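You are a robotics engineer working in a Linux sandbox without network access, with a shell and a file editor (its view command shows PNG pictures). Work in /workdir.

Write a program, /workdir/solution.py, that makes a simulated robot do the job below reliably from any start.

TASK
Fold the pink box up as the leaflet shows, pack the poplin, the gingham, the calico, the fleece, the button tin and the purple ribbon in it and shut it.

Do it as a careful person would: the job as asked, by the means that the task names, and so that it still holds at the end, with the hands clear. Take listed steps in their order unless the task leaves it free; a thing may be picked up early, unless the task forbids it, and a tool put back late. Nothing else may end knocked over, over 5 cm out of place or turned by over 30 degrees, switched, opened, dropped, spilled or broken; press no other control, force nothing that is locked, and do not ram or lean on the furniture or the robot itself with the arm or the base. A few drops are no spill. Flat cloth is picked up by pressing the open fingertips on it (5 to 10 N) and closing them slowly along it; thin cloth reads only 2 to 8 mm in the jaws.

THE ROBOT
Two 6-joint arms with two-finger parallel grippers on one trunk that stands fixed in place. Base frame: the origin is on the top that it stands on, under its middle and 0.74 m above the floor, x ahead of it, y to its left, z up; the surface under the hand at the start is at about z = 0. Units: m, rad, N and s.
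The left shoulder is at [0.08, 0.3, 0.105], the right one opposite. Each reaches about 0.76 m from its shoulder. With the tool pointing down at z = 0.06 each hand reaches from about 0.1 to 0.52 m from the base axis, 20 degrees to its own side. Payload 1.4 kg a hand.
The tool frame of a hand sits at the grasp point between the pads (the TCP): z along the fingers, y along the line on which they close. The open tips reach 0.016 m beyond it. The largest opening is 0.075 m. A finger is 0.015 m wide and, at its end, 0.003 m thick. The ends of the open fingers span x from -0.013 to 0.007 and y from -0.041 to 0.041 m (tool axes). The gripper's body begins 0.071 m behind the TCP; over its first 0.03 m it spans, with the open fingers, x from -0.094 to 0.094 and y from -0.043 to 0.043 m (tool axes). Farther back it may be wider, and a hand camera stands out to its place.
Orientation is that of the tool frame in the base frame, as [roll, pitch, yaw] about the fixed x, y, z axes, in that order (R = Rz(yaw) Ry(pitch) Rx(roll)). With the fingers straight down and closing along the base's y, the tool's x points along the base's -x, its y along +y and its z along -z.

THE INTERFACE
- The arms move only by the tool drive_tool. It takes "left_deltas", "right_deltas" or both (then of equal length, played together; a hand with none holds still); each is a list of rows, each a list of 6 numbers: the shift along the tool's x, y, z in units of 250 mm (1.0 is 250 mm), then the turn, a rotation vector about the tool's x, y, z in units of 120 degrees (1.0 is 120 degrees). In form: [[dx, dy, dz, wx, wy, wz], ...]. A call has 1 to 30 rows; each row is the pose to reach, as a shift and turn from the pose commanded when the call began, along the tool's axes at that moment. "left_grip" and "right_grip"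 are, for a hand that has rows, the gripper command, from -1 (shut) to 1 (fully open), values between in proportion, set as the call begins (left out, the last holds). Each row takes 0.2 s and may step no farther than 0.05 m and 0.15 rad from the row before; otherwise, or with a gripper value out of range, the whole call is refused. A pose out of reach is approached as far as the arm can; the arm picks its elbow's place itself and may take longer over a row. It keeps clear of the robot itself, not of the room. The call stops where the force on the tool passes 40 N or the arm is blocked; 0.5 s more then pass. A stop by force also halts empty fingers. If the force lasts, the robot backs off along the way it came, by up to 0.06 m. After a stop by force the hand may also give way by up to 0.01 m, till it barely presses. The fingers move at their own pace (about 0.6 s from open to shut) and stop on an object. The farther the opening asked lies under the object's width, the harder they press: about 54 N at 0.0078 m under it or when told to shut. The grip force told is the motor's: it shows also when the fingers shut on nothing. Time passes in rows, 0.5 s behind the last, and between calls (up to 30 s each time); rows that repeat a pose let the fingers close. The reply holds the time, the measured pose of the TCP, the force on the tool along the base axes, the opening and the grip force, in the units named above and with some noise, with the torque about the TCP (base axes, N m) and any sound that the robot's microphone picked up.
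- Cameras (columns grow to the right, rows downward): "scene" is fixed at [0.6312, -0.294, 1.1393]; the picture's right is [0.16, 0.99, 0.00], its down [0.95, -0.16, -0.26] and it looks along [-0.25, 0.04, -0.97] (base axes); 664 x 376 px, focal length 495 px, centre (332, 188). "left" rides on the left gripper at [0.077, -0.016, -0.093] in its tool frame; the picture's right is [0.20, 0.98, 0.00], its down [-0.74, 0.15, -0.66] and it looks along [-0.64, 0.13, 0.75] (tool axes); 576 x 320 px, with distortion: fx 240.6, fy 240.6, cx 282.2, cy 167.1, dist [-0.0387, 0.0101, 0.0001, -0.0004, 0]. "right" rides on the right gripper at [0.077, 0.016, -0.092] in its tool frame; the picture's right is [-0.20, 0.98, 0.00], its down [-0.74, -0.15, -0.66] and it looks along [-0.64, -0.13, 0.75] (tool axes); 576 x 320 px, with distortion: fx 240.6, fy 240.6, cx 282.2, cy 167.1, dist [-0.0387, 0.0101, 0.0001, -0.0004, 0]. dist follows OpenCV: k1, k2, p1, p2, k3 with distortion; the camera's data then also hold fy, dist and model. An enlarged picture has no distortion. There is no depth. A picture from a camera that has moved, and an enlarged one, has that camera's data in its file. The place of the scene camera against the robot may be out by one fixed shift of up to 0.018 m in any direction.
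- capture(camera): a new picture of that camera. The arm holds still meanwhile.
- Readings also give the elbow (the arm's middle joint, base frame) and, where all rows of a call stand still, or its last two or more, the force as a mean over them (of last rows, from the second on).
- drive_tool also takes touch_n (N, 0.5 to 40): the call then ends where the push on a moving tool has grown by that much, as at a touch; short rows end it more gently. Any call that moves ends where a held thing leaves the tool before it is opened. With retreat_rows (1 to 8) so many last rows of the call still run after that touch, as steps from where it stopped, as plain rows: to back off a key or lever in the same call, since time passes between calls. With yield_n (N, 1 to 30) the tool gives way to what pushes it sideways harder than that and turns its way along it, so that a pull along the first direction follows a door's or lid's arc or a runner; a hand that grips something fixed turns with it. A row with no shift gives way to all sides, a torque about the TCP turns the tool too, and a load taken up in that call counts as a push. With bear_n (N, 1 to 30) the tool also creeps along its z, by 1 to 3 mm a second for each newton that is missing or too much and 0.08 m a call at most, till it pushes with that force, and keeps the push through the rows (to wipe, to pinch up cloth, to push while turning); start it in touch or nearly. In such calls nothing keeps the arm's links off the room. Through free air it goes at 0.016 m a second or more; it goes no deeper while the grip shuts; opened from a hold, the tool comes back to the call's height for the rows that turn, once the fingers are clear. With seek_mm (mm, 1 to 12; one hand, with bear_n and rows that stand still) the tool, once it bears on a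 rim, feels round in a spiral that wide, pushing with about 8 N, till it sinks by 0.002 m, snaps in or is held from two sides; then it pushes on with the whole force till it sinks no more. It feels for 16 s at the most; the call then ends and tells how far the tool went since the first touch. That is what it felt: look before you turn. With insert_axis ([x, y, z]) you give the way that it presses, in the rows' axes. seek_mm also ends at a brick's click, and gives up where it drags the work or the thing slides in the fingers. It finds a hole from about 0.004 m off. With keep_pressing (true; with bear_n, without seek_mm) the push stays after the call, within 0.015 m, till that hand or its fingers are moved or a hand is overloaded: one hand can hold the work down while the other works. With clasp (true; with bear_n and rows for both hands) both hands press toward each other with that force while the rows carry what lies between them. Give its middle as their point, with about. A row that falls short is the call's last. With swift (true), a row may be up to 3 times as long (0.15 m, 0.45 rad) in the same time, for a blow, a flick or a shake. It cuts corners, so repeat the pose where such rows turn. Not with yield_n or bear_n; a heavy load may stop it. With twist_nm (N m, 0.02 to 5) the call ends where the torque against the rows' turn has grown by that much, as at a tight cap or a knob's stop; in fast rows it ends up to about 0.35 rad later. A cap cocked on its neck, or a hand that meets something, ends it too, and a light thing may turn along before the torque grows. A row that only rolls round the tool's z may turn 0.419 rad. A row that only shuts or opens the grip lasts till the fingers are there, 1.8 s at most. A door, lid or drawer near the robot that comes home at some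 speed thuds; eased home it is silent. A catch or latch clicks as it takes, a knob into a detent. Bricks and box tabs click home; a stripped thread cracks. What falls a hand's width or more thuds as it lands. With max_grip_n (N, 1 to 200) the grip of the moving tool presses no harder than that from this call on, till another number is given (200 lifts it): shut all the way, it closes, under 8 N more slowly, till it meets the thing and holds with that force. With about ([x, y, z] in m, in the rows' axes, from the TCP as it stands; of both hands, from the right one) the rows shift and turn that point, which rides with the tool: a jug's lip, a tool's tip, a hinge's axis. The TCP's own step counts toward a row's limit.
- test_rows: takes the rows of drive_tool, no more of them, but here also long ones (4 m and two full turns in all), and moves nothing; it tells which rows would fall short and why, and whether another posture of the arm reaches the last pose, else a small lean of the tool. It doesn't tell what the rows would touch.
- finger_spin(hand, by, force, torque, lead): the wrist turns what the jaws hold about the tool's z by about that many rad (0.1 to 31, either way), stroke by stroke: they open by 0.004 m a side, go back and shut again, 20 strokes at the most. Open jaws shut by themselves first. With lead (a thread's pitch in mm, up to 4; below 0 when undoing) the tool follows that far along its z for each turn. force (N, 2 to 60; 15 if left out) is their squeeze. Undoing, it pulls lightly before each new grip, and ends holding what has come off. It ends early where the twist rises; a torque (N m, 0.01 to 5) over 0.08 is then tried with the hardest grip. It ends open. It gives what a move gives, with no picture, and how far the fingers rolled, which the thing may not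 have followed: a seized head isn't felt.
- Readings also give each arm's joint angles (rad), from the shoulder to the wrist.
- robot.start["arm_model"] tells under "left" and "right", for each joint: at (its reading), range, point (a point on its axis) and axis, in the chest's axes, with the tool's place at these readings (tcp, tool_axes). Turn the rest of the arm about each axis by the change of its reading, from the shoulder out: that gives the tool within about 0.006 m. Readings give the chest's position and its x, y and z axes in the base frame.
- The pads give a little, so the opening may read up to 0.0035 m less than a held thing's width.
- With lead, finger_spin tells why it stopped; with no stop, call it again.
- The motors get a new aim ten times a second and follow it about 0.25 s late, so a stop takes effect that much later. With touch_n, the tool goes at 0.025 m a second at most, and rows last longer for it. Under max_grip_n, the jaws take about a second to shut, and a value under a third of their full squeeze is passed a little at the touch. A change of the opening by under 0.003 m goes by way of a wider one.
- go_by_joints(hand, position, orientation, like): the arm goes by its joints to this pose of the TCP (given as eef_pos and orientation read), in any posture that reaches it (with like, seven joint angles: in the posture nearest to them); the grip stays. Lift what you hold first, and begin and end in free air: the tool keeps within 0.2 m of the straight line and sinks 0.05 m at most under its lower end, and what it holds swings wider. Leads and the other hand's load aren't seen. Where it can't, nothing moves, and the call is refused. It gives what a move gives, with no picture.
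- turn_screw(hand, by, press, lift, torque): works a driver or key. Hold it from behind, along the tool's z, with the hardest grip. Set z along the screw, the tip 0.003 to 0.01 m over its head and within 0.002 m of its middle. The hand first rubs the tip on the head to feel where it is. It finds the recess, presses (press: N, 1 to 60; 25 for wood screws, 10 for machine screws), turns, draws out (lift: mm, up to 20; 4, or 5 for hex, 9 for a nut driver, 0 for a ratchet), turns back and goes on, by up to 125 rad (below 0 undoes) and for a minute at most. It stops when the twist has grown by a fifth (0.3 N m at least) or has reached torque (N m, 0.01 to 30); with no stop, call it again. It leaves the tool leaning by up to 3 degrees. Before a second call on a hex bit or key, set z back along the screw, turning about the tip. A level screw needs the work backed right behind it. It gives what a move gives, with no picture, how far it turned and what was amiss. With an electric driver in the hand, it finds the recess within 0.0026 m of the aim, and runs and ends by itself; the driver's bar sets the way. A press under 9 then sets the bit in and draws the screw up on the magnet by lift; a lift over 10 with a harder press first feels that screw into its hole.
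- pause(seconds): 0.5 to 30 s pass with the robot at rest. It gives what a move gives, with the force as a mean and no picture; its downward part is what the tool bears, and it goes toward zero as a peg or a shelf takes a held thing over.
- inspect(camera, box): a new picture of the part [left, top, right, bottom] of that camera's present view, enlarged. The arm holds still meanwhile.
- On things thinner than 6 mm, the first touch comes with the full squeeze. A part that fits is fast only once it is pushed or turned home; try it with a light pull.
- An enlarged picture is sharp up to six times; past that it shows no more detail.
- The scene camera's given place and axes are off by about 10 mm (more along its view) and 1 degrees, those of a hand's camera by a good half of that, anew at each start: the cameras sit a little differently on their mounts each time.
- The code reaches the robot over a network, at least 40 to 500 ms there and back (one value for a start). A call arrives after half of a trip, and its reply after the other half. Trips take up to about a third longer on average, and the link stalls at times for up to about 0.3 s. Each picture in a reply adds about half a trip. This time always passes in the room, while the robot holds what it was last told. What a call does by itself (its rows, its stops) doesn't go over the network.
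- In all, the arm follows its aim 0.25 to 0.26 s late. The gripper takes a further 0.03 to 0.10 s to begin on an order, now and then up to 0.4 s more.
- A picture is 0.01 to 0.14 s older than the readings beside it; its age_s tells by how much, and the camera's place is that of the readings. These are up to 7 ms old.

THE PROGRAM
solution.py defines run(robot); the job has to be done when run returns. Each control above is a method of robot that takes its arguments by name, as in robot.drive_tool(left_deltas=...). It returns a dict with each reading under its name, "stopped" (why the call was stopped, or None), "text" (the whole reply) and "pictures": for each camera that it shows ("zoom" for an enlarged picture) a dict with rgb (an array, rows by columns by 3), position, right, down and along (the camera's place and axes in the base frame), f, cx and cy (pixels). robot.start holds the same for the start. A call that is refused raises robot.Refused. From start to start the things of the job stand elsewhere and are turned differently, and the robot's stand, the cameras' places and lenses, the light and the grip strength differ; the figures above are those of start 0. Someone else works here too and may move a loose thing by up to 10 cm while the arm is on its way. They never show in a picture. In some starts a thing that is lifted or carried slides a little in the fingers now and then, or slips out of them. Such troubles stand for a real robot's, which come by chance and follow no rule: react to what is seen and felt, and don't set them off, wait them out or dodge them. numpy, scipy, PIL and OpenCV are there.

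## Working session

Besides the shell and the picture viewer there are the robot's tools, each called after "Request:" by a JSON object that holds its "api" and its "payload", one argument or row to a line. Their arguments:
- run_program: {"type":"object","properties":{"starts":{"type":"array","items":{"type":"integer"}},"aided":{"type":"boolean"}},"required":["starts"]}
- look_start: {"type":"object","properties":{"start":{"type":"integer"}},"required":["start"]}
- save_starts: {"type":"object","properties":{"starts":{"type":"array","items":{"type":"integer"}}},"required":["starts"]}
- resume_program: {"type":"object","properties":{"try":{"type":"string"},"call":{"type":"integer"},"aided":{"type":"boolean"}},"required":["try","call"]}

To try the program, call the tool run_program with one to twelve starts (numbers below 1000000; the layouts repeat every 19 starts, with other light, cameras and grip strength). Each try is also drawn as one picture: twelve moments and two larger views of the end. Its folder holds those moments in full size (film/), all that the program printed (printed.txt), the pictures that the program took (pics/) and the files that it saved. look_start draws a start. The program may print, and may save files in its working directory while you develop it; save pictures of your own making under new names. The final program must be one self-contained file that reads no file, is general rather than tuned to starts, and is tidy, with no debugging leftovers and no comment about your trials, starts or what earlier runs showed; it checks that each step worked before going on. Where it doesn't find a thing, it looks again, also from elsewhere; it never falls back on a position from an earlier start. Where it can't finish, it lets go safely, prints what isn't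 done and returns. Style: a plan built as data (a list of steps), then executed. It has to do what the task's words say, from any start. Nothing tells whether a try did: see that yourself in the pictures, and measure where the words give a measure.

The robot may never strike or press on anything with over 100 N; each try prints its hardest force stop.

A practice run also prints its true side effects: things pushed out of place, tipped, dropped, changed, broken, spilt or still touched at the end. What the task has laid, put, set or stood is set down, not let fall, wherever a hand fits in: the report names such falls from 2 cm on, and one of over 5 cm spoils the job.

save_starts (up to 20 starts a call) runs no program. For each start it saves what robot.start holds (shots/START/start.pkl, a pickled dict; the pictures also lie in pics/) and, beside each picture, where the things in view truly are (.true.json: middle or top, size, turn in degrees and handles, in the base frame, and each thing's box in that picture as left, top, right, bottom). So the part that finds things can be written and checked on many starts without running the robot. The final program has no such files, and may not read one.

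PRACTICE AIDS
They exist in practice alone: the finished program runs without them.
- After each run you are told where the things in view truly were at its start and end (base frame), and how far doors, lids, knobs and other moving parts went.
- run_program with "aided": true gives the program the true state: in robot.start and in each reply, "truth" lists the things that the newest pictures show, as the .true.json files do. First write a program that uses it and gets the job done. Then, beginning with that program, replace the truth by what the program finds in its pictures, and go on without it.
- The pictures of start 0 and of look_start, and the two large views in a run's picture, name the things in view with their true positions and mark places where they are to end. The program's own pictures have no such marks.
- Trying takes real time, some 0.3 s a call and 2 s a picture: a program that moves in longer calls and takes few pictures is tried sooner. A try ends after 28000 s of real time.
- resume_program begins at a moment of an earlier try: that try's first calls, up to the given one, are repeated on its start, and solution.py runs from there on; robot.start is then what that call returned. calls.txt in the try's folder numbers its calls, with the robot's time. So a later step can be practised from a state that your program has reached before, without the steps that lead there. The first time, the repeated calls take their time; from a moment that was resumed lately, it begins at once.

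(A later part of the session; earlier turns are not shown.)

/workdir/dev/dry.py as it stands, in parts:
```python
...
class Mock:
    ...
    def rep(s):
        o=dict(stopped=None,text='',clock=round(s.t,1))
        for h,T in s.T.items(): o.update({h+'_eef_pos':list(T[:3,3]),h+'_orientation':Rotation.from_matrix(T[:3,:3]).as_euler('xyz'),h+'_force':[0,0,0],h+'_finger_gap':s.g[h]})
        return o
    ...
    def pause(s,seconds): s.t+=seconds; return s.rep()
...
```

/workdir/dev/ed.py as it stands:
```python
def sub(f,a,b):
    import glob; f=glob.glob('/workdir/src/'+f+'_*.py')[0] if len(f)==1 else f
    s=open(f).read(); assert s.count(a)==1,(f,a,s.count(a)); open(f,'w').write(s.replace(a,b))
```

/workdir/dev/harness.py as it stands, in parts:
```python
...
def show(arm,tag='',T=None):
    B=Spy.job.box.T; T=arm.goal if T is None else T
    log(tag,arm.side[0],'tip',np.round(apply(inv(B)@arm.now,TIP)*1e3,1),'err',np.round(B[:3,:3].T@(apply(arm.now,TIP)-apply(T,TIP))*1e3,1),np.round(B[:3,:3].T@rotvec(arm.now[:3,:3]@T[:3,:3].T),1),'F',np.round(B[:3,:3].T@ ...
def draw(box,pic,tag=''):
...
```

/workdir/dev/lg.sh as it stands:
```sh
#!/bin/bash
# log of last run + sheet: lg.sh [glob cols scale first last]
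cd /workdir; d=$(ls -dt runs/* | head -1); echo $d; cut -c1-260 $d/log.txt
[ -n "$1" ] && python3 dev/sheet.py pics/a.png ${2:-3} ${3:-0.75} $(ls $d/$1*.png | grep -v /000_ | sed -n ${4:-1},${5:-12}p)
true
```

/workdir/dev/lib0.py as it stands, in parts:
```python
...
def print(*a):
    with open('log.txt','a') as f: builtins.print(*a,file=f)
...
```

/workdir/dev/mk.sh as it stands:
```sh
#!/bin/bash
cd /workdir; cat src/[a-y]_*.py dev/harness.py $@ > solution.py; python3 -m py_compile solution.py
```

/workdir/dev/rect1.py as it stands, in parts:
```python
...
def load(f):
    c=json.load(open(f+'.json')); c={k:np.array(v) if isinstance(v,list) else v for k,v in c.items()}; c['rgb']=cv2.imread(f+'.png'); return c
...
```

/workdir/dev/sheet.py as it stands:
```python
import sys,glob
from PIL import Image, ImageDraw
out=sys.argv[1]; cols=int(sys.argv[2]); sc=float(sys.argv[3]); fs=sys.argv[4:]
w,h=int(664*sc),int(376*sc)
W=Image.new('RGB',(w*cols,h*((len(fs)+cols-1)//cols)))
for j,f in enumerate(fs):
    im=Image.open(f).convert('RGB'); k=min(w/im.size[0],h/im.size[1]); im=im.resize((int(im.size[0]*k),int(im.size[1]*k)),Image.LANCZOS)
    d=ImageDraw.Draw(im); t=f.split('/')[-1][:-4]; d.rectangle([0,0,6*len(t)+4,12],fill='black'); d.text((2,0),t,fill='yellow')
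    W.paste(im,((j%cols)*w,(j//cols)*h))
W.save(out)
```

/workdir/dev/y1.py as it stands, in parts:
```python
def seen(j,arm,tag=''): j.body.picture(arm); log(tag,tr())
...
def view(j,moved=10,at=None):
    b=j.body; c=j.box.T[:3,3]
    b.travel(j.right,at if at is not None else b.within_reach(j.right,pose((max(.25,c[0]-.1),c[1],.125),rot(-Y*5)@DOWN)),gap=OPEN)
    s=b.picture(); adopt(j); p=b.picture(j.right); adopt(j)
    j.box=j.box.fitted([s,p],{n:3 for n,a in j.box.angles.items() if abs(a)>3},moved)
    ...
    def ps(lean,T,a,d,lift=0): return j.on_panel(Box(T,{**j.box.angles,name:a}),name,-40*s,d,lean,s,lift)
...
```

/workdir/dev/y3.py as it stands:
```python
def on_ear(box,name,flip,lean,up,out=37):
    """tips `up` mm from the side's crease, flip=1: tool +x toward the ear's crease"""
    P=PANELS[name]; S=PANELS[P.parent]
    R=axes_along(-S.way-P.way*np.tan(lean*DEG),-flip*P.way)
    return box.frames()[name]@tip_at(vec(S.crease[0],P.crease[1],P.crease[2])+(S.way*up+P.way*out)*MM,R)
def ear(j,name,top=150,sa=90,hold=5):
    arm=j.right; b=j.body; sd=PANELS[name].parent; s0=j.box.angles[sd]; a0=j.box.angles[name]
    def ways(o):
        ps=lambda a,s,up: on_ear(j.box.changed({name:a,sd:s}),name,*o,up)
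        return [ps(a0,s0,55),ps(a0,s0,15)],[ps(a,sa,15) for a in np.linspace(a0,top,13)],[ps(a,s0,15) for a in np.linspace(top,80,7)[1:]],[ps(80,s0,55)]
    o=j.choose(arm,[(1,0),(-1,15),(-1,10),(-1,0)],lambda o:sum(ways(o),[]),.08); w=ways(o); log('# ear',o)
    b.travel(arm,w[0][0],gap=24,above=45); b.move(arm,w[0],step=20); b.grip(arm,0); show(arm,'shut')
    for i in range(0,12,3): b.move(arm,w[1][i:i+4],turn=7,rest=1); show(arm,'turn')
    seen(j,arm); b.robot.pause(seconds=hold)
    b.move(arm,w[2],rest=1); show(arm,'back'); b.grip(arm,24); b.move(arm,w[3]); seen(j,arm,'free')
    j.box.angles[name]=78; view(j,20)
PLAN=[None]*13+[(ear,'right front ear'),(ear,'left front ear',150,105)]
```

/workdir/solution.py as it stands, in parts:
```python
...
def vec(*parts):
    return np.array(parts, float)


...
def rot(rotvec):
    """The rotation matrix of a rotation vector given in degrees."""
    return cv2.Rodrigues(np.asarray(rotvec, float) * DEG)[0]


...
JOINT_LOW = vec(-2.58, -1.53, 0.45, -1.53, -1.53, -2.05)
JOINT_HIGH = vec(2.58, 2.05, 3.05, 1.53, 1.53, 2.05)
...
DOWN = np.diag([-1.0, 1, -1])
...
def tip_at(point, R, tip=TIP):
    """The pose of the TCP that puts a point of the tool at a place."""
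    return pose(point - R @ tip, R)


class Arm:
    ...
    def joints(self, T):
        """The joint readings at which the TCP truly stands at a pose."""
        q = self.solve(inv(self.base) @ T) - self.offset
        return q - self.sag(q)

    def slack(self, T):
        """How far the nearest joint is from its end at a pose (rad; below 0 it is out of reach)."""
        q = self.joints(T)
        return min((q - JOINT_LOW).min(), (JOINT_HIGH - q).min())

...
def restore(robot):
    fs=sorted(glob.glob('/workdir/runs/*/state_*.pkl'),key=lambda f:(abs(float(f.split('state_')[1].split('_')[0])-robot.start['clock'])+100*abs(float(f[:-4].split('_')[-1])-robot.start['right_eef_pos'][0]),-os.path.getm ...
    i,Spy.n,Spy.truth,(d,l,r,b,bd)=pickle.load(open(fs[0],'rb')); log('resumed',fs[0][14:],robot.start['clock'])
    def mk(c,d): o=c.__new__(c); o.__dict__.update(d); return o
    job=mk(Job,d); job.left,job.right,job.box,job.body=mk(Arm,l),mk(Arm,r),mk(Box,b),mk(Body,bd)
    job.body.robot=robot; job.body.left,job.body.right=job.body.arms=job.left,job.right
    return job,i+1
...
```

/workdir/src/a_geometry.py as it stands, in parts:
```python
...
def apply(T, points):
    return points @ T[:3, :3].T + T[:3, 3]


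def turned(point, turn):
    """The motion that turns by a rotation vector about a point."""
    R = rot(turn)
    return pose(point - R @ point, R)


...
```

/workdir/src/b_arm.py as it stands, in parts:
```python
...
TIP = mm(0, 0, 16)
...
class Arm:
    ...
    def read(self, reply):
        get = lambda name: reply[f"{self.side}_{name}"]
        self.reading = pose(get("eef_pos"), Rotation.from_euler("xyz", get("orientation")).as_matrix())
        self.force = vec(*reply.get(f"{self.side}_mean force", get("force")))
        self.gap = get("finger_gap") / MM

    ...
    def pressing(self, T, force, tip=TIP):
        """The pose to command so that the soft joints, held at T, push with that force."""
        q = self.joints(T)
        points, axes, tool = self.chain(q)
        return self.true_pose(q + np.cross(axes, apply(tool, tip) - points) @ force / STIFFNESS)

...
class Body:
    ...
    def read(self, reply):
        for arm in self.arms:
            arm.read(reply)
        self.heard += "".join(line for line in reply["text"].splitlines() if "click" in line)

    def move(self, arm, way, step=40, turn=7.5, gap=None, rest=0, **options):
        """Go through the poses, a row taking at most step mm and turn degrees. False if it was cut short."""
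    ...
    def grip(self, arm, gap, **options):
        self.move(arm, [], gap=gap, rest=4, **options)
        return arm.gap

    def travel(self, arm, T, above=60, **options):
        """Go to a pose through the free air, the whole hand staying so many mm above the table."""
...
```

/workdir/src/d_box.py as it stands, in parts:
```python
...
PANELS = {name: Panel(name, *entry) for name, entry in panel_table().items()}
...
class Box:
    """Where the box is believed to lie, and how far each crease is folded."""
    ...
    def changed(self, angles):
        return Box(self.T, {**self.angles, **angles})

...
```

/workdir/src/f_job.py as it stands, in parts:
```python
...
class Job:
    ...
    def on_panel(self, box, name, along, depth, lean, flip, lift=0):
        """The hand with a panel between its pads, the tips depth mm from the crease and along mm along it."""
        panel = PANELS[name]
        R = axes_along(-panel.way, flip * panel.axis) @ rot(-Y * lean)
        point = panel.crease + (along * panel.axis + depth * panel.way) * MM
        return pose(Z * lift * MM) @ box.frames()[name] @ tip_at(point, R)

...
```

View /workdir/pics/a.png

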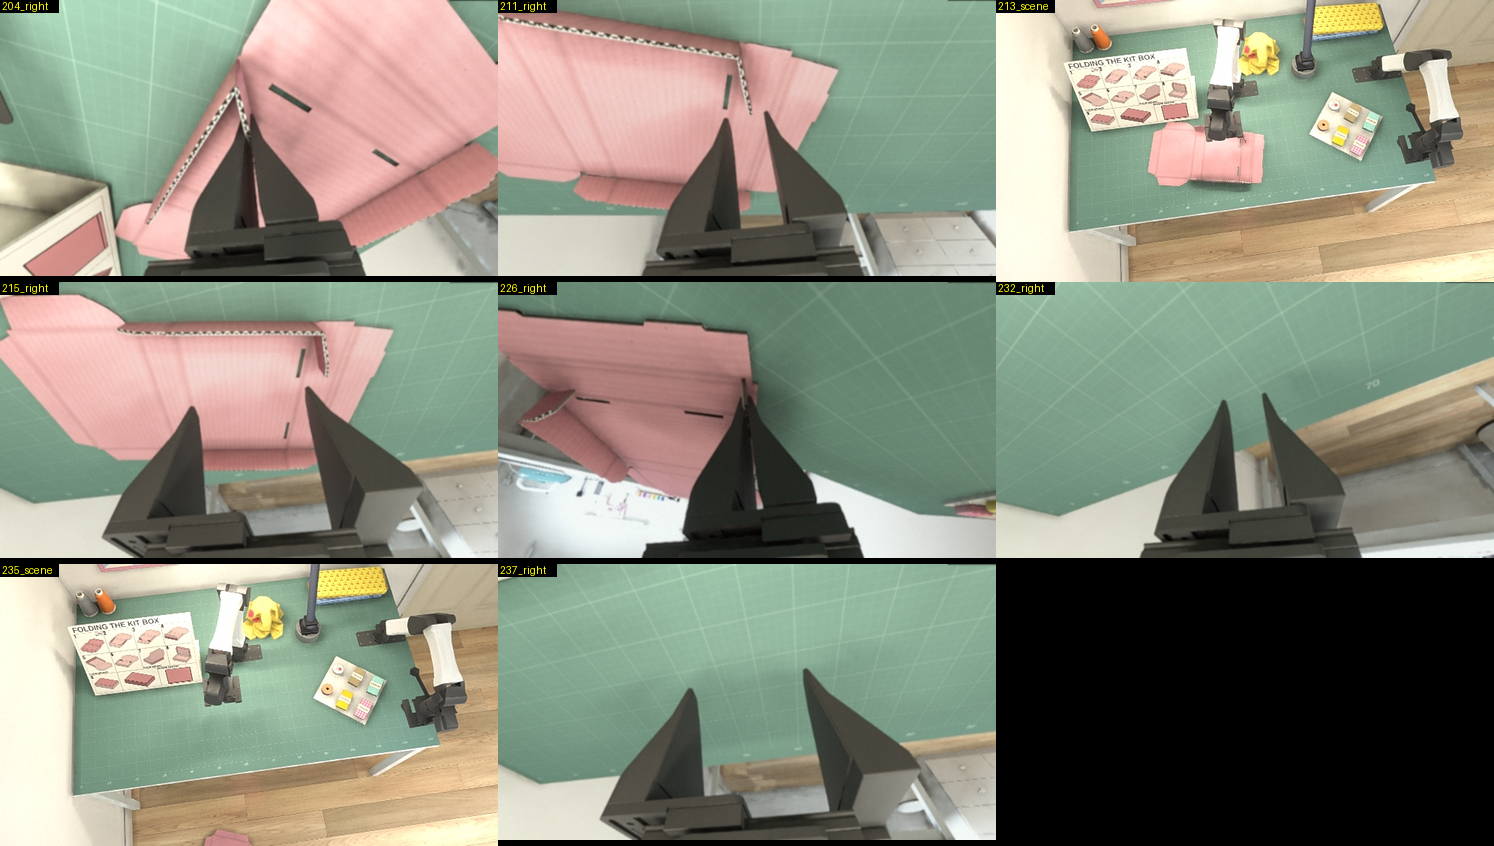

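```bash
cd /workdir && python3 - <<'EOF'
exec(open('dev/ed.py').read())
sub('dev/y3.py',"def ear(j,name,top=150,sa=90,hold=5):","def ear(j,name,top=150,sa=86,hold=10,pitch=3):")
sub('dev/y3.py',"ps=lambda a,s,up: on_ear(j.box.changed({name:a,sd:s}),name,*o,up)","ps=lambda a,s,up,p=0: on_ear(Box(j.box.T@turned(PANELS[name].crease,PANELS[name].axis*p),{**j.box.angles,name:a,sd:s}),name,*o,up)")
sub('dev/y3.py',"[ps(a,sa,15) for","[ps(a,sa,15,pitch) for")
sub('dev/y3.py',"(ear,'left front ear',150,105)","(ear,'left front ear')")
EOF
dev/mk.sh dev/y1.py dev/y2.py dev/y3.py && python3 dev/dry.py 024 159
```

```text
# ear (1, 0)
== done 13 ear call 179 t 324.7
# ear (-1, 15)
== done 14 ear call 199 t 362.4
```

Request:
{"api": "resume_program", "payload": {
  "try": "024_start15",
  "call": 159,
  "aided": true
}}

```text
start 15: the program ran to its end; ended at 369 s after 40 calls; force stops 0; side effects: none; picture: runs/026_start15/film.png
truly, at the start (base frame, m): pink box middle [0.313, -0.298, 0.002], turned 84.0 degrees; poplin middle [0.279, 0.215, 0.016], turned -35.0 degrees; gingham middle [0.367, 0.146, 0.016], turned -40.0 degrees; calico middle [0.231, 0.153, 0.016], turned -41.0 degrees; fleece middle [0.32, 0.084, 0.016], turned -36.0 degrees; button tin middle [0.189, 0.087, 0.017], turned -38.0 degrees; purple ribbon middle [0.268, 0.026, 0.017], turned -38.0 degrees; pink box front wall middle [0.404, -0.308, 0.002], turned to -0.0 degrees (shut 90.0, open 0.0); pink box wall top middle [0.426, -0.311, 0.002], turned to -0.0 degrees (shut 90.0, open 0.0); pink box inner wall middle [0.448, -0.313, 0.002], turned to 0.0 degrees (shut 90.0, open 0.0); pink box right front ear middle [0.418, -0.188, 0.002], turned to 0.0 degrees (shut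 90.0, open 0.0); pink box left front ear middle [0.391, -0.429, 0.002], turned to 0.0 degrees (shut 90.0, open 0.0); pink box right side middle [0.326, -0.178, 0.002], turned to 0.0 degrees (shut 90.0, open 0.0); pink box left side middle [0.299, -0.418, 0.002], turned to 0.0 degrees (shut 90.0, open 0.0); pink box back wall middle [0.222, -0.288, 0.002], turned to -0.0 degrees (shut 90.0, open 0.0); pink box right back ear middle [0.236, -0.168, 0.002], turned to 0.0 degrees (shut 90.0, open 0.0)
truly, at the end (base frame, m): pink box middle [0.349, -0.363, 0.002], turned 179.0 degrees; poplin middle [0.279, 0.215, 0.016], turned -35.0 degrees; pink box inside top [0.349, -0.364, 0.003], turned 179.0 degrees; gingham middle [0.367, 0.146, 0.016], turned -40.0 degrees; calico middle [0.231, 0.153, 0.016], turned -41.0 degrees; fleece middle [0.32, 0.084, 0.016], turned -36.0 degrees; button tin middle [0.189, 0.087, 0.017], turned -38.0 degrees; purple ribbon middle [0.268, 0.026, 0.017], turned -38.0 degrees; pink box right side middle [0.245, -0.361, 0.021], turned to 84.1 degrees (shut 90.0, open 0.0); pink box right front ear middle [0.27, -0.289, 0.023], turned to 79.3 degrees (shut 90.0, open 0.0); pink box right back ear middle [0.244, -0.452, 0.021], turned to -0.9 degrees (shut 90.0, open 0.0); pink box front wall middle [0.35, -0.271, 0.002], turned to 0.9 degrees (shut 90.0, open 0.0); pink box back wall middle [0.347, -0.454, 0.002], turned to 0.0 degrees (shut 90.0, open 0.0); pink box wall top middle [0.35, -0.248, 0.002], turned to -0.0 degrees (shut 90.0, open 0.0); pink box inner wall middle [0.35, -0.226, 0.003], turned to -0.0 degrees (shut 90.0, open 0.0); pink box left front ear middle [0.429, -0.291, 0.023], turned to 79.5 degrees (shut 90.0,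 open 0.0)
truly, parts that move: pink box front wall turns from 90 (shut) to 0 (open) degrees: -0 at the start, -0 to 1.1 on the way, 0.9 at the end; pink box wall top turns from 90 (shut) to 0 (open) degrees: -0 at the start, -0 to -0 on the way, -0 at the end; pink box inner wall turns from 90 (shut) to 0 (open) degrees: 0 at the start, 0 to 0 on the way, -0 at the end; pink box right front ear turns from 90 (shut) to 0 (open) degrees: 0 at the start, -1.2 to 149.5 on the way, 79.3 at the end; pink box left front ear turns from 90 (shut) to 0 (open) degrees: 0 at the start, -0.8 to 150.1 on the way, 79.5 at the end; pink box right side turns from 90 (shut) to 0 (open) degrees: 0 at the start, 0 to 86.6 on the way, 84.1 at the end; pink box left side turns from 90 (shut) to 0 (open) degrees: 0 at the start, 0 to 86.7 on the way, 84.4 at the end; pink box back wall turns from 90 (shut) to 0 (open) degrees: -0 at the start, -0.1 to 1.6 on the way, 0 at the end
```

```bash
cd /workdir && dev/lg.sh
```

```text
runs/026_start15
resumed 024_start15/state_287.8_0.2501.pkl 287.8
# ear (1, 0)
shut r tip [ 103.5 -105.2   15.1] err [ 0.1 -0.  -1.3] [-0.1 -0.  -0.1] F [ 0.2 -0.1  0. ] gap 2.1 T[[0.351, -0.36, 0.002] 180.0 0] RS85
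turn r tip [ 80.4 -93.   20.1] err [-0.1  3.9  0.6] [1.3 0.1 0.4] F [-1.5 -2.   1.5] gap 2.1 T[[0.351, -0.364, 0.003] 180.0 1] RS86 RFE36
turn r tip [ 66.5 -73.5  20.8] err [-0.5  3.7  1.4] [1.3 0.1 0.5] F [ 0.7  0.3 -0.1] gap 2.1 T[[0.351, -0.364, 0.003] 180.0 1] RS86 RFE74
turn r tip [ 67.1 -49.2  19.5] err [-1.3  4.1  1.4] [1.2 0.1 0.1] F [-0.7 -0.4  1.9] gap 2.1 T[[0.351, -0.363, 0.003] 180.0 1] RS86 RFE112
turn r tip [ 83.  -30.6  18.6] err [-1.1  4.8  2.6] [ 1.5 -0.   0.3] F [-0.4 -0.3  2.4] gap 2.1 T[[0.351, -0.363, 0.003] 180.0 1] LS82 RS87 RFE149
 T[[0.351, -0.363, 0.003] 180.0 1] LS82 RS87 RFE150
back r tip [ 66.5 -74.6  18.3] err [ 0.1 -0.  -1.1] [ 0.  -0.  -0.3] F [ 0.4  0.2 -0.6] gap 2.1 T[[0.349, -0.361, 0.002] 179.0 0] RS85 RFE79
free T[[0.349, -0.361, 0.002] 179.0 0] RS84 RFE79
 fit 178 E[[ 349.89 -362.38   -0.04] 178.9 464] LS85~2 RS86~2 RFE79~3 | T[[0.349, -0.361, 0.002] 179.0 0] RS84 RFE79
== done 13 ear call 179 t 328.2
# ear (-1, 15)
shut r tip [-102.  -105.2   14.7] err [ 0.7  0.  -1.7] [-0.   0.  -0.1] F [-0.8 -0.   0.5] gap 2.1 T[[0.349, -0.361, 0.002] 179.0 0] LS85 RFE79
turn r tip [-81.1 -95.1  20.5] err [-1.   1.6  1. ] [ 1.   0.3 -0.1] F [-1.2 -0.9  1.7] gap 2.1 T[[0.349, -0.362, 0.003] 178.0 1] LS86 RS84 LFE38 RFE79
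turn r tip [-68.4 -74.6  20.4] err [-1.5  2.3  1. ] [1.1 0.2 0.1] F [-1.2 -0.3  2. ] gap 2.1 T[[0.35, -0.362, 0.003] 178.0 1] LS86 LFE76 RFE79
turn r tip [-69.2 -50.9  20.3] err [-0.8  2.3  2.2] [ 0.9  0.3 -0.3] F [ 0.9 -0.4  1. ] gap 2.1 T[[0.35, -0.362, 0.004] 178.0 2] LS87 LFE113 RFE79 BW2
turn r tip [-84.3 -32.7  18.6] err [-0.2  2.7  2.6] [ 1.3  0.5 -0.3] F [ 0.4 -0.6  1. ] gap 2.1 T[[0.349, -0.362, 0.003] 178.0 2] LS87 LFE150 RFE79
 T[[0.349, -0.362, 0.003] 178.0 2] LS87 LFE150 RFE79
back r tip [-65.4 -74.5  19.8] err [1.1 0.2 0.3] [-0.2 -0.2  0.2] F [ 1.5  0.9 -0.8] gap 2.1 T[[0.349, -0.363, 0.002] 179.0 0] LS85 LFE80 RFE79
free T[[0.349, -0.363, 0.002] 179.0 0] LS84 LFE80 RFE79
 fit 198 E[[ 350.01 -364.     -0.16] 179.5 470] LS86~2 RS85~2 LFE80~3 RFE79~3 | T[[0.349, -0.363, 0.002] 179.0 0] RS84 LFE80 RFE79
== done 14 ear call 199 t 369.2
```

```bash
cd /workdir && cat dev/load.py && cat > dev/st.py <<'EOF'
# load a checkpoint for offline kinematics: from st import *
import glob,pickle,os
os.makedirs('/tmp/dry',exist_ok=True)
exec(compile(open('/workdir/solution.py').read(),'/workdir/solution.py','exec')); os.chdir('/tmp/dry')
def state(run,call):
    f=[f for f in glob.glob(f'/workdir/runs/{run}*/state_*.pkl') if pickle.load(open(f,'rb'))[1]==call][0]
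    class R: start=dict(clock=float(f.split('state_')[1].split('_')[0]),right_eef_pos=[float(f[:-4].split('_')[-1])])
    return restore(R)[0]
def lim(arm,Ts):
    s=[(arm.slack(T),int(np.argmin(np.minimum(arm.joints(T)-JOINT_LOW,JOINT_HIGH-arm.joints(T))))+1) for T in Ts]; return '%5.2f/%d'%min(s)
EOF
cat > /tmp/a.py <<'EOF'
exec(open('/workdir/dev/st.py').read())
j=state('026',199); arm=j.right
for tau in (55,-60):
  for yaw in (-20,0,20):
    print('tilt',tau,'yaw',yaw)
    for lam in (0,10,20,30):
        print('  lean',lam,[lim(arm,[tip_at(vec(x,-.29,.02 if tau>0 else .045),rot(Z*yaw)@rot(-X*t)@rot(-Y*lam)@DOWN) for t in np.linspace(0,tau,5)]) for x in (.25,.3,.35,.4,.45)])
EOF
python3 /tmp/a.py
```

```text
import glob,pickle,json,time,sys
for _f in sorted(glob.glob('/workdir/src/[a-y]_*.py')): exec(compile(open(_f).read(),_f,'exec'))
np.set_printoptions(precision=2,suppress=True,linewidth=200)
tilt 55 yaw -20
  lean 0 [' 0.05/4', '-0.02/4', '-0.13/4', '-0.30/4', '-0.63/4']
  lean 10 [' 0.13/4', ' 0.09/4', ' 0.02/4', '-0.08/4', '-0.28/4']
  lean 20 [' 0.21/4', ' 0.21/4', ' 0.19/4', ' 0.14/4', ' 0.04/4']
  lean 30 [' 0.29/4', ' 0.34/4', ' 0.38/4', ' 0.39/4', ' 0.36/4']
tilt 55 yaw 0
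  lean 0 [' 0.22/4', ' 0.20/4', ' 0.16/4', ' 0.09/4', '-0.04/4']
  lean 10 [' 0.32/4', ' 0.36/4', ' 0.38/4', ' 0.36/4', ' 0.31/4']
  lean 20 [' 0.44/4', ' 0.55/4', ' 0.57/5', ' 0.56/5', ' 0.56/5']
  lean 30 [' 0.37/3', ' 0.48/3', ' 0.51/5', ' 0.52/5', ' 0.53/5']
tilt 55 yaw 20
  lean 0 [' 0.43/4', ' 0.51/4', ' 0.55/4', ' 0.48/4', ' 0.37/4']
  lean 10 [' 0.57/4', ' 0.60/5', ' 0.59/5', ' 0.59/5', ' 0.60/5']
  lean 20 [' 0.44/3', ' 0.53/3', ' 0.58/5', ' 0.60/5', ' 0.63/5']
  lean 30 [' 0.30/3', ' 0.34/3', ' 0.41/3', ' 0.54/3', ' 0.70/3']
tilt -60 yaw -20
  lean 0 [' 0.34/4', ' 0.45/4', ' 0.45/4', ' 0.39/4', ' 0.28/4']
  lean 10 [' 0.48/4', ' 0.46/5', ' 0.45/5', ' 0.45/5', ' 0.46/5']
  lean 20 [' 0.44/5', ' 0.42/5', ' 0.45/5', ' 0.48/5', ' 0.52/5']
  lean 30 [' 0.32/3', ' 0.31/3', ' 0.37/3', ' 0.50/3', ' 0.62/5']
tilt -60 yaw 0
  lean 0 [' 0.12/4', ' 0.11/4', ' 0.08/4', ' 0.01/4', '-0.11/4']
  lean 10 [' 0.23/4', ' 0.28/4', ' 0.31/4', ' 0.30/4', ' 0.26/4']
  lean 20 [' 0.34/4', ' 0.46/5', ' 0.43/5', ' 0.42/5', ' 0.42/5']
  lean 30 [' 0.44/5', ' 0.39/5', ' 0.38/5', ' 0.39/5', ' 0.41/5']
tilt -60 yaw 20
  lean 0 ['-0.05/4', '-0.13/4', '-0.24/4', '-0.41/4', '-0.72/4']
  lean 10 [' 0.03/4', '-0.01/4', '-0.08/4', '-0.19/4', '-0.41/4']
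  lean 20 [' 0.11/4', ' 0.11/4', ' 0.09/4', ' 0.04/4', '-0.06/4']
  lean 30 [' 0.19/4', ' 0.25/4', ' 0.30/4', ' 0.31/4', ' 0.29/4']
```

```bash
cd /workdir && python3 - <<'EOF'
exec(open('dev/ed.py').read())
sub('b',"        self.gap = get(","        self.torque = vec(*get(\"torque\"))\n        self.gap = get(")
sub('dev/harness.py',"'gap %.1f'%arm.gap","'M',np.round(B[:3,:3].T@arm.torque,2),'gap %.1f'%arm.gap")
sub('dev/dry.py',"h+'_force':[0,0,0]","h+'_force':[0,0,0],h+'_torque':[0,0,0]")
EOF
cat > dev/y4.py <<'EOF'
def prebend(j,name='left front ear',top=52):
    arm=j.right; b=j.body; sd=PANELS[name].parent; s0=j.box.angles[sd]; a0=j.box.angles[name]; P=PANELS['front wall']
    ps=lambda a,s,up,p=0: on_ear(Box(j.box.T@turned(P.crease,-P.axis*p),{**j.box.angles,name:a,sd:s}),name,-1,10,up)
    b.travel(arm,ps(a0,s0,55),gap=24,above=45); b.move(arm,[ps(a0,s0,12)],step=20); b.grip(arm,0); show(arm,'shut')
    for p in (10,25,40,top): b.move(arm,[ps(90,88,12,p)],turn=5,rest=1); show(arm,p)
    seen(j,arm); b.robot.pause(seconds=5)
    b.move(arm,[ps(90,88,12,p) for p in (40,25,10)]+[ps(a0,s0,12)],rest=1); b.grip(arm,16); b.move(arm,[ps(a0,s0,55)])
    j.box.angles['front wall']=26; view(j,20)
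def fw(j,top=96,lean=10):
    arm=j.right; b=j.body; name='front wall'; a0=j.box.angles[name]
    def ps(a,d,h=None):
        T=j.on_panel(j.box.changed({name:a}),name,0,d,lean,-1)
        return T if h is None else tip_at(apply(T,TIP),ps(h,d)[:3,:3])
    b.travel(arm,ps(a0,105,42),gap=40,above=50); seen(j,arm)
    b.move(arm,[ps(a0,70,42)],step=15); b.move(arm,[ps(a0+4,40,42),ps(42,24)],gap=26,step=10,rest=1); show(arm,'in'); seen(j,arm)
    b.grip(arm,0); show(arm,'shut')
    for a in (55,70,85,top): b.move(arm,[ps(a,24)],turn=5,rest=1); show(arm,a)
    seen(j,arm); b.robot.pause(seconds=15)
    b.move(arm,[ps(a,24) for a in (80,65,52)],rest=1); b.grip(arm,24); b.move(arm,[ps(52,105)])
    j.box.angles[name]=50; view(j,10)
PLAN=[None]*15+[(prebend,),(fw,)]
EOF
dev/mk.sh dev/y[1-4].py && python3 dev/dry.py 026 199
```

```text
== done 15 prebend call 217 t 394.2
== done 16 fw call 240 t 434.3
```

Request:
{"api": "resume_program", "payload": {
  "try": "026_start15",
  "call": 199,
  "aided": true
}}

```text
start 15: the program ran to its end; ended at 441 s after 41 calls; force stops 0; side effects: none; picture: runs/027_start15/film.png
truly, at the start (base frame, m): pink box middle [0.313, -0.298, 0.002], turned 84.0 degrees; poplin middle [0.279, 0.215, 0.016], turned -35.0 degrees; gingham middle [0.367, 0.146, 0.016], turned -40.0 degrees; calico middle [0.231, 0.153, 0.016], turned -41.0 degrees; fleece middle [0.32, 0.084, 0.016], turned -36.0 degrees; button tin middle [0.189, 0.087, 0.017], turned -38.0 degrees; purple ribbon middle [0.268, 0.026, 0.017], turned -38.0 degrees; pink box front wall middle [0.404, -0.308, 0.002], turned to -0.0 degrees (shut 90.0, open 0.0); pink box wall top middle [0.426, -0.311, 0.002], turned to -0.0 degrees (shut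 90.0, open 0.0); pink box inner wall middle [0.448, -0.313, 0.002], turned to 0.0 degrees (shut 90.0, open 0.0); pink box right front ear middle [0.418, -0.188, 0.002], turned to 0.0 degrees (shut 90.0, open 0.0); pink box left front ear middle [0.391, -0.429, 0.002], turned to 0.0 degrees (shut 90.0, open 0.0); pink box right side middle [0.326, -0.178, 0.002], turned to 0.0 degrees (shut 90.0, open 0.0); pink box left side middle [0.299, -0.418, 0.002], turned to 0.0 degrees (shut 90.0, open 0.0); pink box back wall middle [0.222, -0.288, 0.002], turned to -0.0 degrees (shut 90.0, open 0.0); pink box right back ear middle [0.236, -0.168, 0.002], turned to 0.0 degrees (shut 90.0, open 0.0)
truly, at the end (base frame, m): pink box middle [0.359, -0.392, 0.002], turned -176.0 degrees; poplin middle [0.279, 0.215, 0.016], turned -35.0 degrees; pink box inside top [0.359, -0.394, 0.003], turned -176.0 degrees; gingham middle [0.367, 0.146, 0.016], turned -40.0 degrees; calico middle [0.231, 0.153, 0.016], turned -41.0 degrees; fleece middle [0.32, 0.084, 0.016], turned -36.0 degrees; button tin middle [0.189, 0.087, 0.017], turned -38.0 degrees; purple ribbon middle [0.268, 0.026, 0.017], turned -38.0 degrees; pink box right side middle [0.255, -0.399, 0.021], turned to 83.4 degrees (shut 90.0, open 0.0); pink box right front ear middle [0.274, -0.325, 0.024], turned to 79.8 degrees (shut 90.0, open 0.0); pink box right back ear middle [0.261, -0.489, 0.021], turned to -0.9 degrees (shut 90.0, open 0.0); pink box inner wall middle [0.35, -0.268, 0.037], turned to 1.4 degrees (shut 90.0, open 0.0); pink box front wall middle [0.352, -0.302, 0.009], turned to 23.1 degrees (shut 90.0, open 0.0); pink box wall top middle [0.351, -0.282, 0.02], turned to 26.3 degrees (shut 90.0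, open 0.0); pink box back wall middle [0.365, -0.483, 0.002], turned to -0.0 degrees (shut 90.0, open 0.0); pink box left front ear middle [0.434, -0.313, 0.024], turned to 78.2 degrees (shut 90.0, open 0.0)
truly, parts that move: pink box front wall turns from 90 (shut) to 0 (open) degrees: -0 at the start, -0 to 44.3 on the way, 23.1 at the end; pink box wall top turns from 90 (shut) to 0 (open) degrees: -0 at the start, -0 to 48.8 on the way, 26.3 at the end; pink box inner wall turns from 90 (shut) to 0 (open) degrees: 0 at the start, 0 to 4.4 on the way, 1.4 at the end; pink box right front ear turns from 90 (shut) to 0 (open) degrees: 0 at the start, -1.2 to 149.5 on the way, 79.8 at the end; pink box left front ear turns from 90 (shut) to 0 (open) degrees: 0 at the start, -0.8 to 150.1 on the way, 78.2 at the end; pink box right side turns from 90 (shut) to 0 (open) degrees: 0 at the start, 0 to 86.6 on the way, 83.4 at the end; pink box left side turns from 90 (shut) to 0 (open) degrees: 0 at the start, 0 to 86.7 on the way, 81.7 at the end; pink box back wall turns from 90 (shut) to 0 (open) degrees: -0 at the start, -0.5 to 1.6 on the way, -0 at the end
```

```bash
cd /workdir && dev/lg.sh pics/ 3 0.75
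```

```text
runs/027_start15
resumed 026_start15/state_369.2_0.2512.pkl 369.2
shut r tip [-66.1 -74.5  16.6] err [-0.2  0.1  0.7] [0.1 0.  0.1] F [-1.  -0.1  0.8] M [ 0.12 -0.02  0.04] gap 2.1 T[[0.349, -0.363, 0.002] 179.0 0] LS85 LFE80 RFE79
10 r tip [-65.2 -71.3  17.1] err [-0.3 -0.8  1.9] [-0.4  0.2 -0.4] F [-0.8  0.6  0.9] M [-0.17 -0.01 -0.04] gap 2.1 T[[0.349, -0.362, 0.014] 179.0 9] LS86 LFE89 RFE79 FW8
25 r tip [-68.4 -76.1  20.9] err [-3.4 -2.   5.9] [-1.   1.3 -0.2] F [0.2 1.1 1.6] M [-0.22  0.09 -0.04] gap 2.1 T[[0.356, -0.361, 0.036] -178.0 23] LS86 LFE86 RFE79 FW15 WT5 IW3
40 r tip [-68.2 -79.1  19.2] err [-3.3 -1.6  5.3] [-0.6  1.5 -0. ] F [ 1.4 -0.6  1.9] M [-0.23  0.11  0.  ] gap 2.1 T[[0.357, -0.352, 0.053] -177.0 39] LS85 LFE86 RFE79 FW30 WT5 IW4
52 r tip [-68.5 -81.2  17.9] err [-3.5 -1.2  5.5] [-0.4  1.5  0.1] F [1.2 0.4 2.1] M [-0.2   0.09 -0.02] gap 2.1 T[[0.357, -0.342, 0.064] -177.0 51] LS84 LFE86 RFE79 FW42 WT5 IW4
 T[[0.357, -0.342, 0.064] -177.0 51] LS84 LFE86 RFE79 FW42 WT5 IW4
 fit 216 E[[ 357.38 -371.36   -0.26] -175.3 456] LS87~2 RS85~2 LFE76~3 RFE79~3 FW22 | T[[0.356, -0.37, 0.002] -176.0 0] RS84 LFE76 RFE79 FW22
== done 15 prebend call 217 t 397.0
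 T[[0.356, -0.37, 0.002] -176.0 0] LS84 LFE76 RFE79 FW22
in r tip [  0.2 -91.7  15.7] err [ 0.2 -2.3 -1.8] [-0.3 -0.4 -0.2] F [-0.3 -1.1  0. ] M [-0.03 -0.02  0.  ] gap 26.0 T[[0.357, -0.385, 0.002] -176.0 0] LS84 LFE76 RFE79 FW22
 T[[0.357, -0.385, 0.002] -176.0 0] LS84 LFE76 RFE79 FW22
shut r tip [  0.1 -88.5  20. ] err [0.1 0.9 2.4] [ 0.9 -0.1  0.1] F [-0.3 -0.9  1.2] M [ 0.09  0.07 -0.1 ] gap 2.3 T[[0.359, -0.388, 0.002] -176.0 0] LS84 LFE76 RFE79 FW28 WT9 IW4
55 r tip [ -0.2 -82.7  25.7] err [-0.2  2.7  4.5] [1.7 0.1 0.5] F [1.9 0.  0.4] M [ 0.17  0.05 -0.04] gap 2.3 T[[0.359, -0.39, 0.002] -175.0 0] LS83 LFE77 RFE79 FW38 WT12 IW4
70 r tip [ -0.7 -77.4  29. ] err [-0.7  2.4  5. ] [1.4 0.2 0.3] F [-1.6 -1.1  2.9] M [ 0.18 -0.15 -0.03] gap 2.3 T[[0.359, -0.392, 0.002] -175.0 0] LS82 LFE78 RFE80 FW44 WT21 IW4
85 r tip [ -0.9 -74.5  29.5] err [-0.9 -0.9  4. ] [0.5 0.2 0.3] F [-1.7 -1.6  1.9] M [ 0.19 -0.26 -0.03] gap 2.3 T[[0.36, -0.394, 0.002] -175.0 0] LS82 LFE78 RFE80 FW44 WT37 IW4
96 r tip [ -0.2 -70.8  30. ] err [-0.2 -1.7  4.6] [ 0.3  0.4 -0.2] F [-0.5 -0.1  1.8] M [ 0.15 -0.25 -0.01] gap 2.3 T[[0.358, -0.397, 0.002] -176.0 0] LS82 LFE78 RFE80 FW44 WT47 IW4
 T[[0.358, -0.397, 0.002] -176.0 0] LS82 RFE80 FW44 WT48 IW4
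 fit 239 E[[ 360.06 -393.9    -0.27] -175.6 433] LS85~2 RS85~2 LFE80~2 RFE80~3 FW24 WT28~2 | T[[0.359, -0.392, 0.002] -176.0 0] RS83 LFE78 RFE80 FW23 WT26
== done 16 fw call 240 t 440.8
```

View /workdir/pics/a.png

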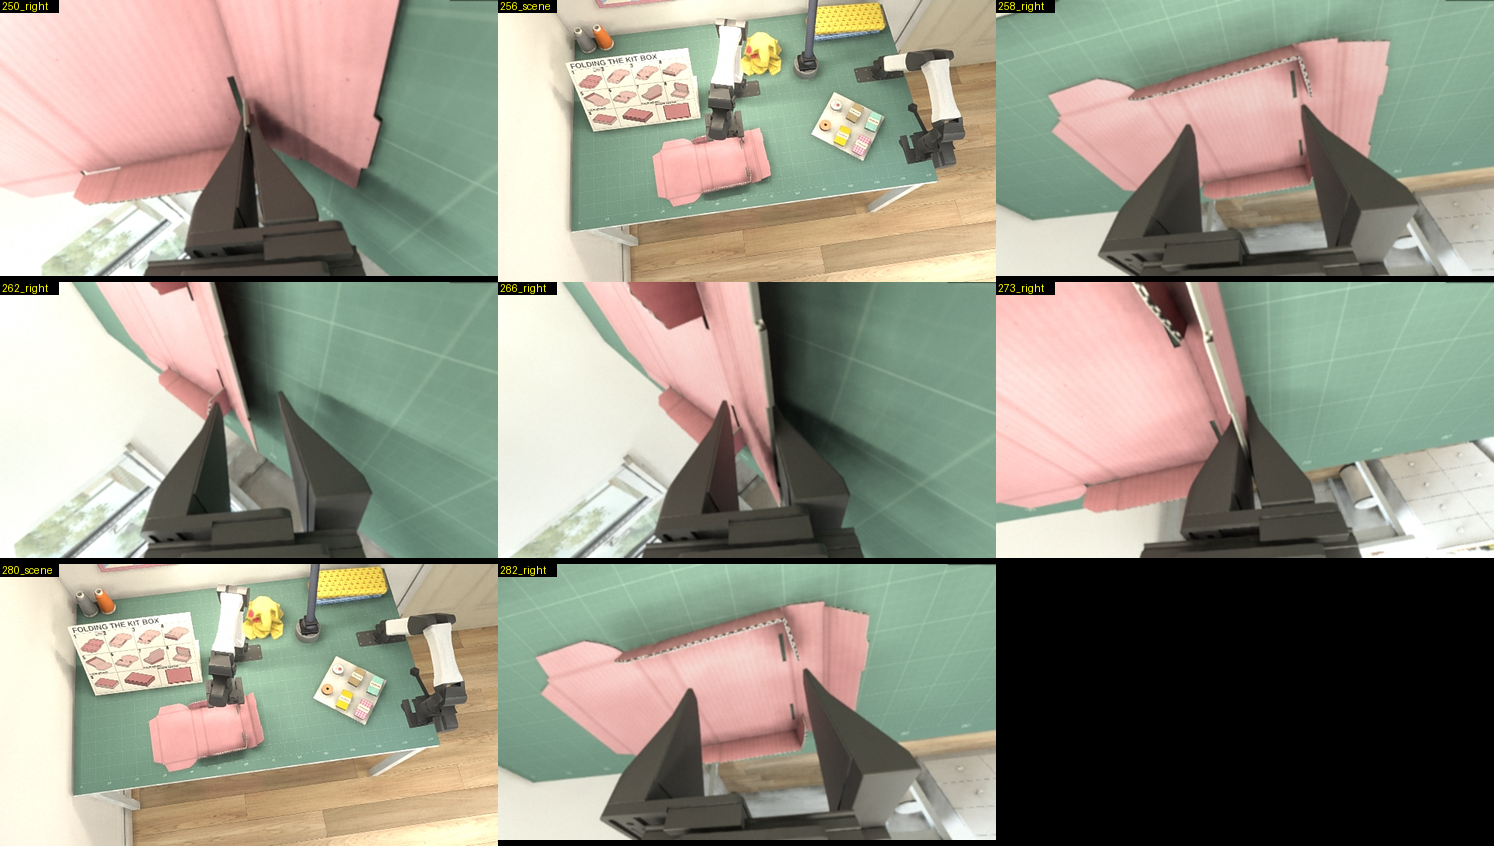

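```bash
cd /workdir && cat > dev/y4.py <<'EOF'
def prebend(j,name='left front ear',top=62):
    arm=j.right; b=j.body; sd=PANELS[name].parent; s0=j.box.angles[sd]; a0=j.box.angles[name]; P=PANELS['front wall']
    ps=lambda a,s,up,p=0: on_ear(Box(j.box.T@turned(P.crease,-P.axis*p),{**j.box.angles,name:a,sd:s}),name,-1,10,up)
    b.travel(arm,ps(a0,s0,55),gap=24,above=45); b.move(arm,[ps(a0,s0,12)],step=20); b.grip(arm,0); show(arm,'shut')
    b.move(arm,[arm.pressing(ps(92,88,12,p),-Z*3*min(1,p/25)) for p in (5,25,45,top)],turn=5,rest=1); show(arm,top,ps(92,88,12,top))
    b.robot.pause(seconds=12)
    b.move(arm,[ps(90,88,12,p) for p in (40,25,10)]+[ps(a0,s0,12)],rest=1); b.grip(arm,16); b.move(arm,[ps(a0,s0,55)])
    j.box.angles['front wall']=30; view(j,20)
def fw(j,top=97,lean=10,D=27):
    arm=j.right; b=j.body; name='front wall'; a0=j.box.angles[name]; h=max(a0+2,29)
    def ps(a,d,h=None):
        T=j.on_panel(j.box.changed({name:a}),name,0,d,lean,-1)
        return T if h is None else tip_at(apply(T,TIP),ps(h,d)[:3,:3])
    b.travel(arm,ps(a0,105,h),gap=24,above=45)
    b.move(arm,[ps(a0,50,h),ps(a0+2,D,h)],step=12,rest=1); show(arm,'in'); seen(j,arm)
    b.grip(arm,0); show(arm,'shut')
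    for a in (55,70,85,top): b.move(arm,[arm.pressing(ps(a,D),-Z*1.5)],turn=5,rest=1); show(arm,a,ps(a,D))
    seen(j,arm); b.robot.pause(seconds=20)
    b.move(arm,[ps(a,D) for a in (80,65,52)],rest=1); b.grip(arm,24); b.move(arm,[ps(52,105)])
    j.box.angles[name]=50; view(j,10)
PLAN=[None]*15+[(prebend,),(fw,)]
EOF
dev/mk.sh dev/y[1-4].py && python3 dev/dry.py 026 199
```

```text
== done 15 prebend call 212 t 398.8
Trace move:raise Failed(f"a place is out of the {arm.side} arm's reach") < travel:if not self.move(arm, thin_out(arm.goal, way + [T]), **options): < fw:b.travel(arm,ps(a0,105,h),gap=24,above=45) 
 Failed: a place is out of the right arm's reach
```

Request:
{"api": "resume_program", "payload": {
  "try": "026_start15",
  "call": 199,
  "aided": true
}}

```text
start 15: the program ran to its end; ended at 448 s after 33 calls; force stops 0; side effects: none; picture: runs/028_start15/film.png
truly, at the start (base frame, m): pink box middle [0.313, -0.298, 0.002], turned 84.0 degrees; poplin middle [0.279, 0.215, 0.016], turned -35.0 degrees; gingham middle [0.367, 0.146, 0.016], turned -40.0 degrees; calico middle [0.231, 0.153, 0.016], turned -41.0 degrees; fleece middle [0.32, 0.084, 0.016], turned -36.0 degrees; button tin middle [0.189, 0.087, 0.017], turned -38.0 degrees; purple ribbon middle [0.268, 0.026, 0.017], turned -38.0 degrees; pink box front wall middle [0.404, -0.308, 0.002], turned to -0.0 degrees (shut 90.0, open 0.0); pink box wall top middle [0.426, -0.311, 0.002], turned to -0.0 degrees (shut 90.0, open 0.0); pink box inner wall middle [0.448, -0.313, 0.002], turned to 0.0 degrees (shut 90.0, open 0.0); pink box right front ear middle [0.418, -0.188, 0.002], turned to 0.0 degrees (shut 90.0, open 0.0); pink box left front ear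 middle [0.391, -0.429, 0.002], turned to 0.0 degrees (shut 90.0, open 0.0); pink box right side middle [0.326, -0.178, 0.002], turned to 0.0 degrees (shut 90.0, open 0.0); pink box left side middle [0.299, -0.418, 0.002], turned to 0.0 degrees (shut 90.0, open 0.0); pink box back wall middle [0.222, -0.288, 0.002], turned to -0.0 degrees (shut 90.0, open 0.0); pink box right back ear middle [0.236, -0.168, 0.002], turned to 0.0 degrees (shut 90.0, open 0.0)
truly, at the end (base frame, m): pink box middle [0.357, -0.374, 0.002], turned -174.0 degrees; poplin middle [0.279, 0.215, 0.016], turned -35.0 degrees; pink box inside top [0.357, -0.375, 0.003], turned -174.0 degrees; gingham middle [0.367, 0.146, 0.016], turned -40.0 degrees; calico middle [0.231, 0.153, 0.016], turned -41.0 degrees; fleece middle [0.32, 0.084, 0.016], turned -36.0 degrees; button tin middle [0.189, 0.087, 0.017], turned -38.0 degrees; purple ribbon middle [0.268, 0.026, 0.017], turned -38.0 degrees; pink box right side middle [0.253, -0.384, 0.021], turned to 80.3 degrees (shut 90.0, open 0.0); pink box right front ear middle [0.27, -0.313, 0.025], turned to 89.2 degrees (shut 90.0, open 0.0); pink box right back ear middle [0.261, -0.474, 0.021], turned to -0.9 degrees (shut 90.0, open 0.0); pink box inner wall middle [0.346, -0.263, 0.053], turned to 0.7 degrees (shut 90.0, open 0.0); pink box wall top middle [0.348, -0.276, 0.035], turned to 0.6 degrees (shut 90.0, open 0.0); pink box front wall middle [0.349, -0.29, 0.017], turned to 51.9 degrees (shut 90.0, open 0.0); pink box back wall middle [0.366, -0.465, 0.002], turned to -0.0 degrees (shut 90.0, open 0.0); pink box left front ear middle [0.431, -0.298, 0.025], turned to 89.6 degrees (shut 90.0, open 0.0)
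truly, parts that move: pink box front wall turns from 90 (shut) to 0 (open) degrees: -0 at the start, -0 to 93.7 on the way, 51.9 at the end; pink box wall top turns from 90 (shut) to 0 (open) degrees: -0 at the start, -0 to 2 on the way, 0.6 at the end; pink box inner wall turns from 90 (shut) to 0 (open) degrees: 0 at the start, 0 to 0.7 on the way, 0.7 at the end; pink box right front ear turns from 90 (shut) to 0 (open) degrees: 0 at the start, 0 to 118.2 on the way, 89.2 at the end; pink box left front ear turns from 90 (shut) to 0 (open) degrees: 0 at the start, 0 to 114.8 on the way, 89.6 at the end; pink box right side turns from 90 (shut) to 0 (open) degrees: 0 at the start, 0 to 84.1 on the way, 80.3 at the end; pink box left side turns from 90 (shut) to 0 (open) degrees: 0 at the start, 0 to 84.6 on the way, 79.9 at the end; pink box back wall turns from 90 (shut) to 0 (open) degrees: -0 at the start, -0.5 to 0.6 on the way, -0 at the end
```

```bash
cd /workdir && dev/lg.sh pics/ 3 0.75
```

```text
runs/028_start15
resumed 026_start15/state_369.2_0.2512.pkl 369.2
shut r tip [-66.1 -74.5  16.6] err [-0.2  0.1  0.7] [0.1 0.  0.1] F [-1.  -0.1  0.8] M [ 0.12 -0.02  0.04] gap 2.1 T[[0.349, -0.363, 0.002] 179.0 0] LS85 LFE80 RFE79
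62 r tip [-70.5 -84.   11.4] err [-5.5 -2.9 -0.5] [-1.1  2.3 -0. ] F [0.7 0.9 2.9] M [-0.15  0.13  0.02] gap 2.1 T[[0.362, -0.339, 0.065] -173.0 60] LS80 LFE86 RFE82 FW58 WT2
 fit 211 E[[ 357.92 -374.21   -0.21] -174.1 462] LS88~2 RS83~2 LFE75~3 RFE83~3 FW29 | T[[0.356, -0.372, 0.002] -174.0 0] RS82 LFE74 RFE83 FW29
== done 15 prebend call 212 t 401.4
in r tip [  1.1 -94.8  14.5] err [ 1.1 -0.2 -1.1] [ 0.2 -0.3 -0. ] F [-0.2 -0.5 -0.8] M [-0.03  0.03  0.01] gap 24.2 T[[0.356, -0.372, 0.002] -174.0 0] LS84 RS82 LFE74 RFE83 FW29
 T[[0.356, -0.372, 0.002] -174.0 0] LS84 RS82 LFE74 RFE83 FW29
shut r tip [  0.9 -94.4  14.6] err [ 0.9  0.2 -1. ] [ 0.3 -0.3 -0. ] F [-0.3 -0.6  0.6] M [-0.04  0.12 -0.09] gap 2.3 T[[0.357, -0.372, 0.002] -174.0 0] LS84 RS82 LFE75 RFE83 FW30
55 r tip [ -0.2 -86.7  23. ] err [-0.2  0.4 -0.7] [0.6 0.  0.2] F [-0.5 -0.2  1.3] M [0.16 0.06 0.02] gap 2.3 T[[0.358, -0.373, 0.002] -174.0 0] LS81 RS82 LFE80 RFE83 FW53
70 r tip [ -0.7 -79.6  26.5] err [-0.7  1.2 -0.4] [ 0.8 -0.1 -0.1] F [-0.4  0.   1.4] M [0.16 0.11 0.02] gap 2.3 T[[0.358, -0.374, 0.002] -174.0 0] LS81 RS82 LFE84 RFE85 FW68
85 r tip [ -0.4 -72.7  27.5] err [-0.4  1.3 -0.9] [ 0.8  0.  -0. ] F [-0.1  0.2  1.8] M [ 0.17  0.06 -0.03] gap 2.3 T[[0.358, -0.374, 0.002] -174.0 0] LS81 RS82 LFE88 RFE88 FW83
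97 r tip [  0.7 -65.8  29.1] err [0.7 2.5 0.8] [ 1.1 -0.   0.2] F [ 1.  -1.   2.2] M [ 0.26 -0.12 -0.01] gap 2.3 T[[0.357, -0.376, 0.002] -174.0 1] LS80 RS81 LFE115 RFE118 FW94
 T[[0.357, -0.376, 0.002] -174.0 1] LS80 RS81 RFE118 FW94
 fit 231 E[[ 358.66 -374.8    -0.06] -174.0 396] LS86~2 RS82~2 LFE90~3 RFE89~3 FW54 | T[[0.357, -0.374, 0.002] -174.0 0] RS80 LFE90 RFE89 FW52
== done 16 fw call 232 t 448.3
```

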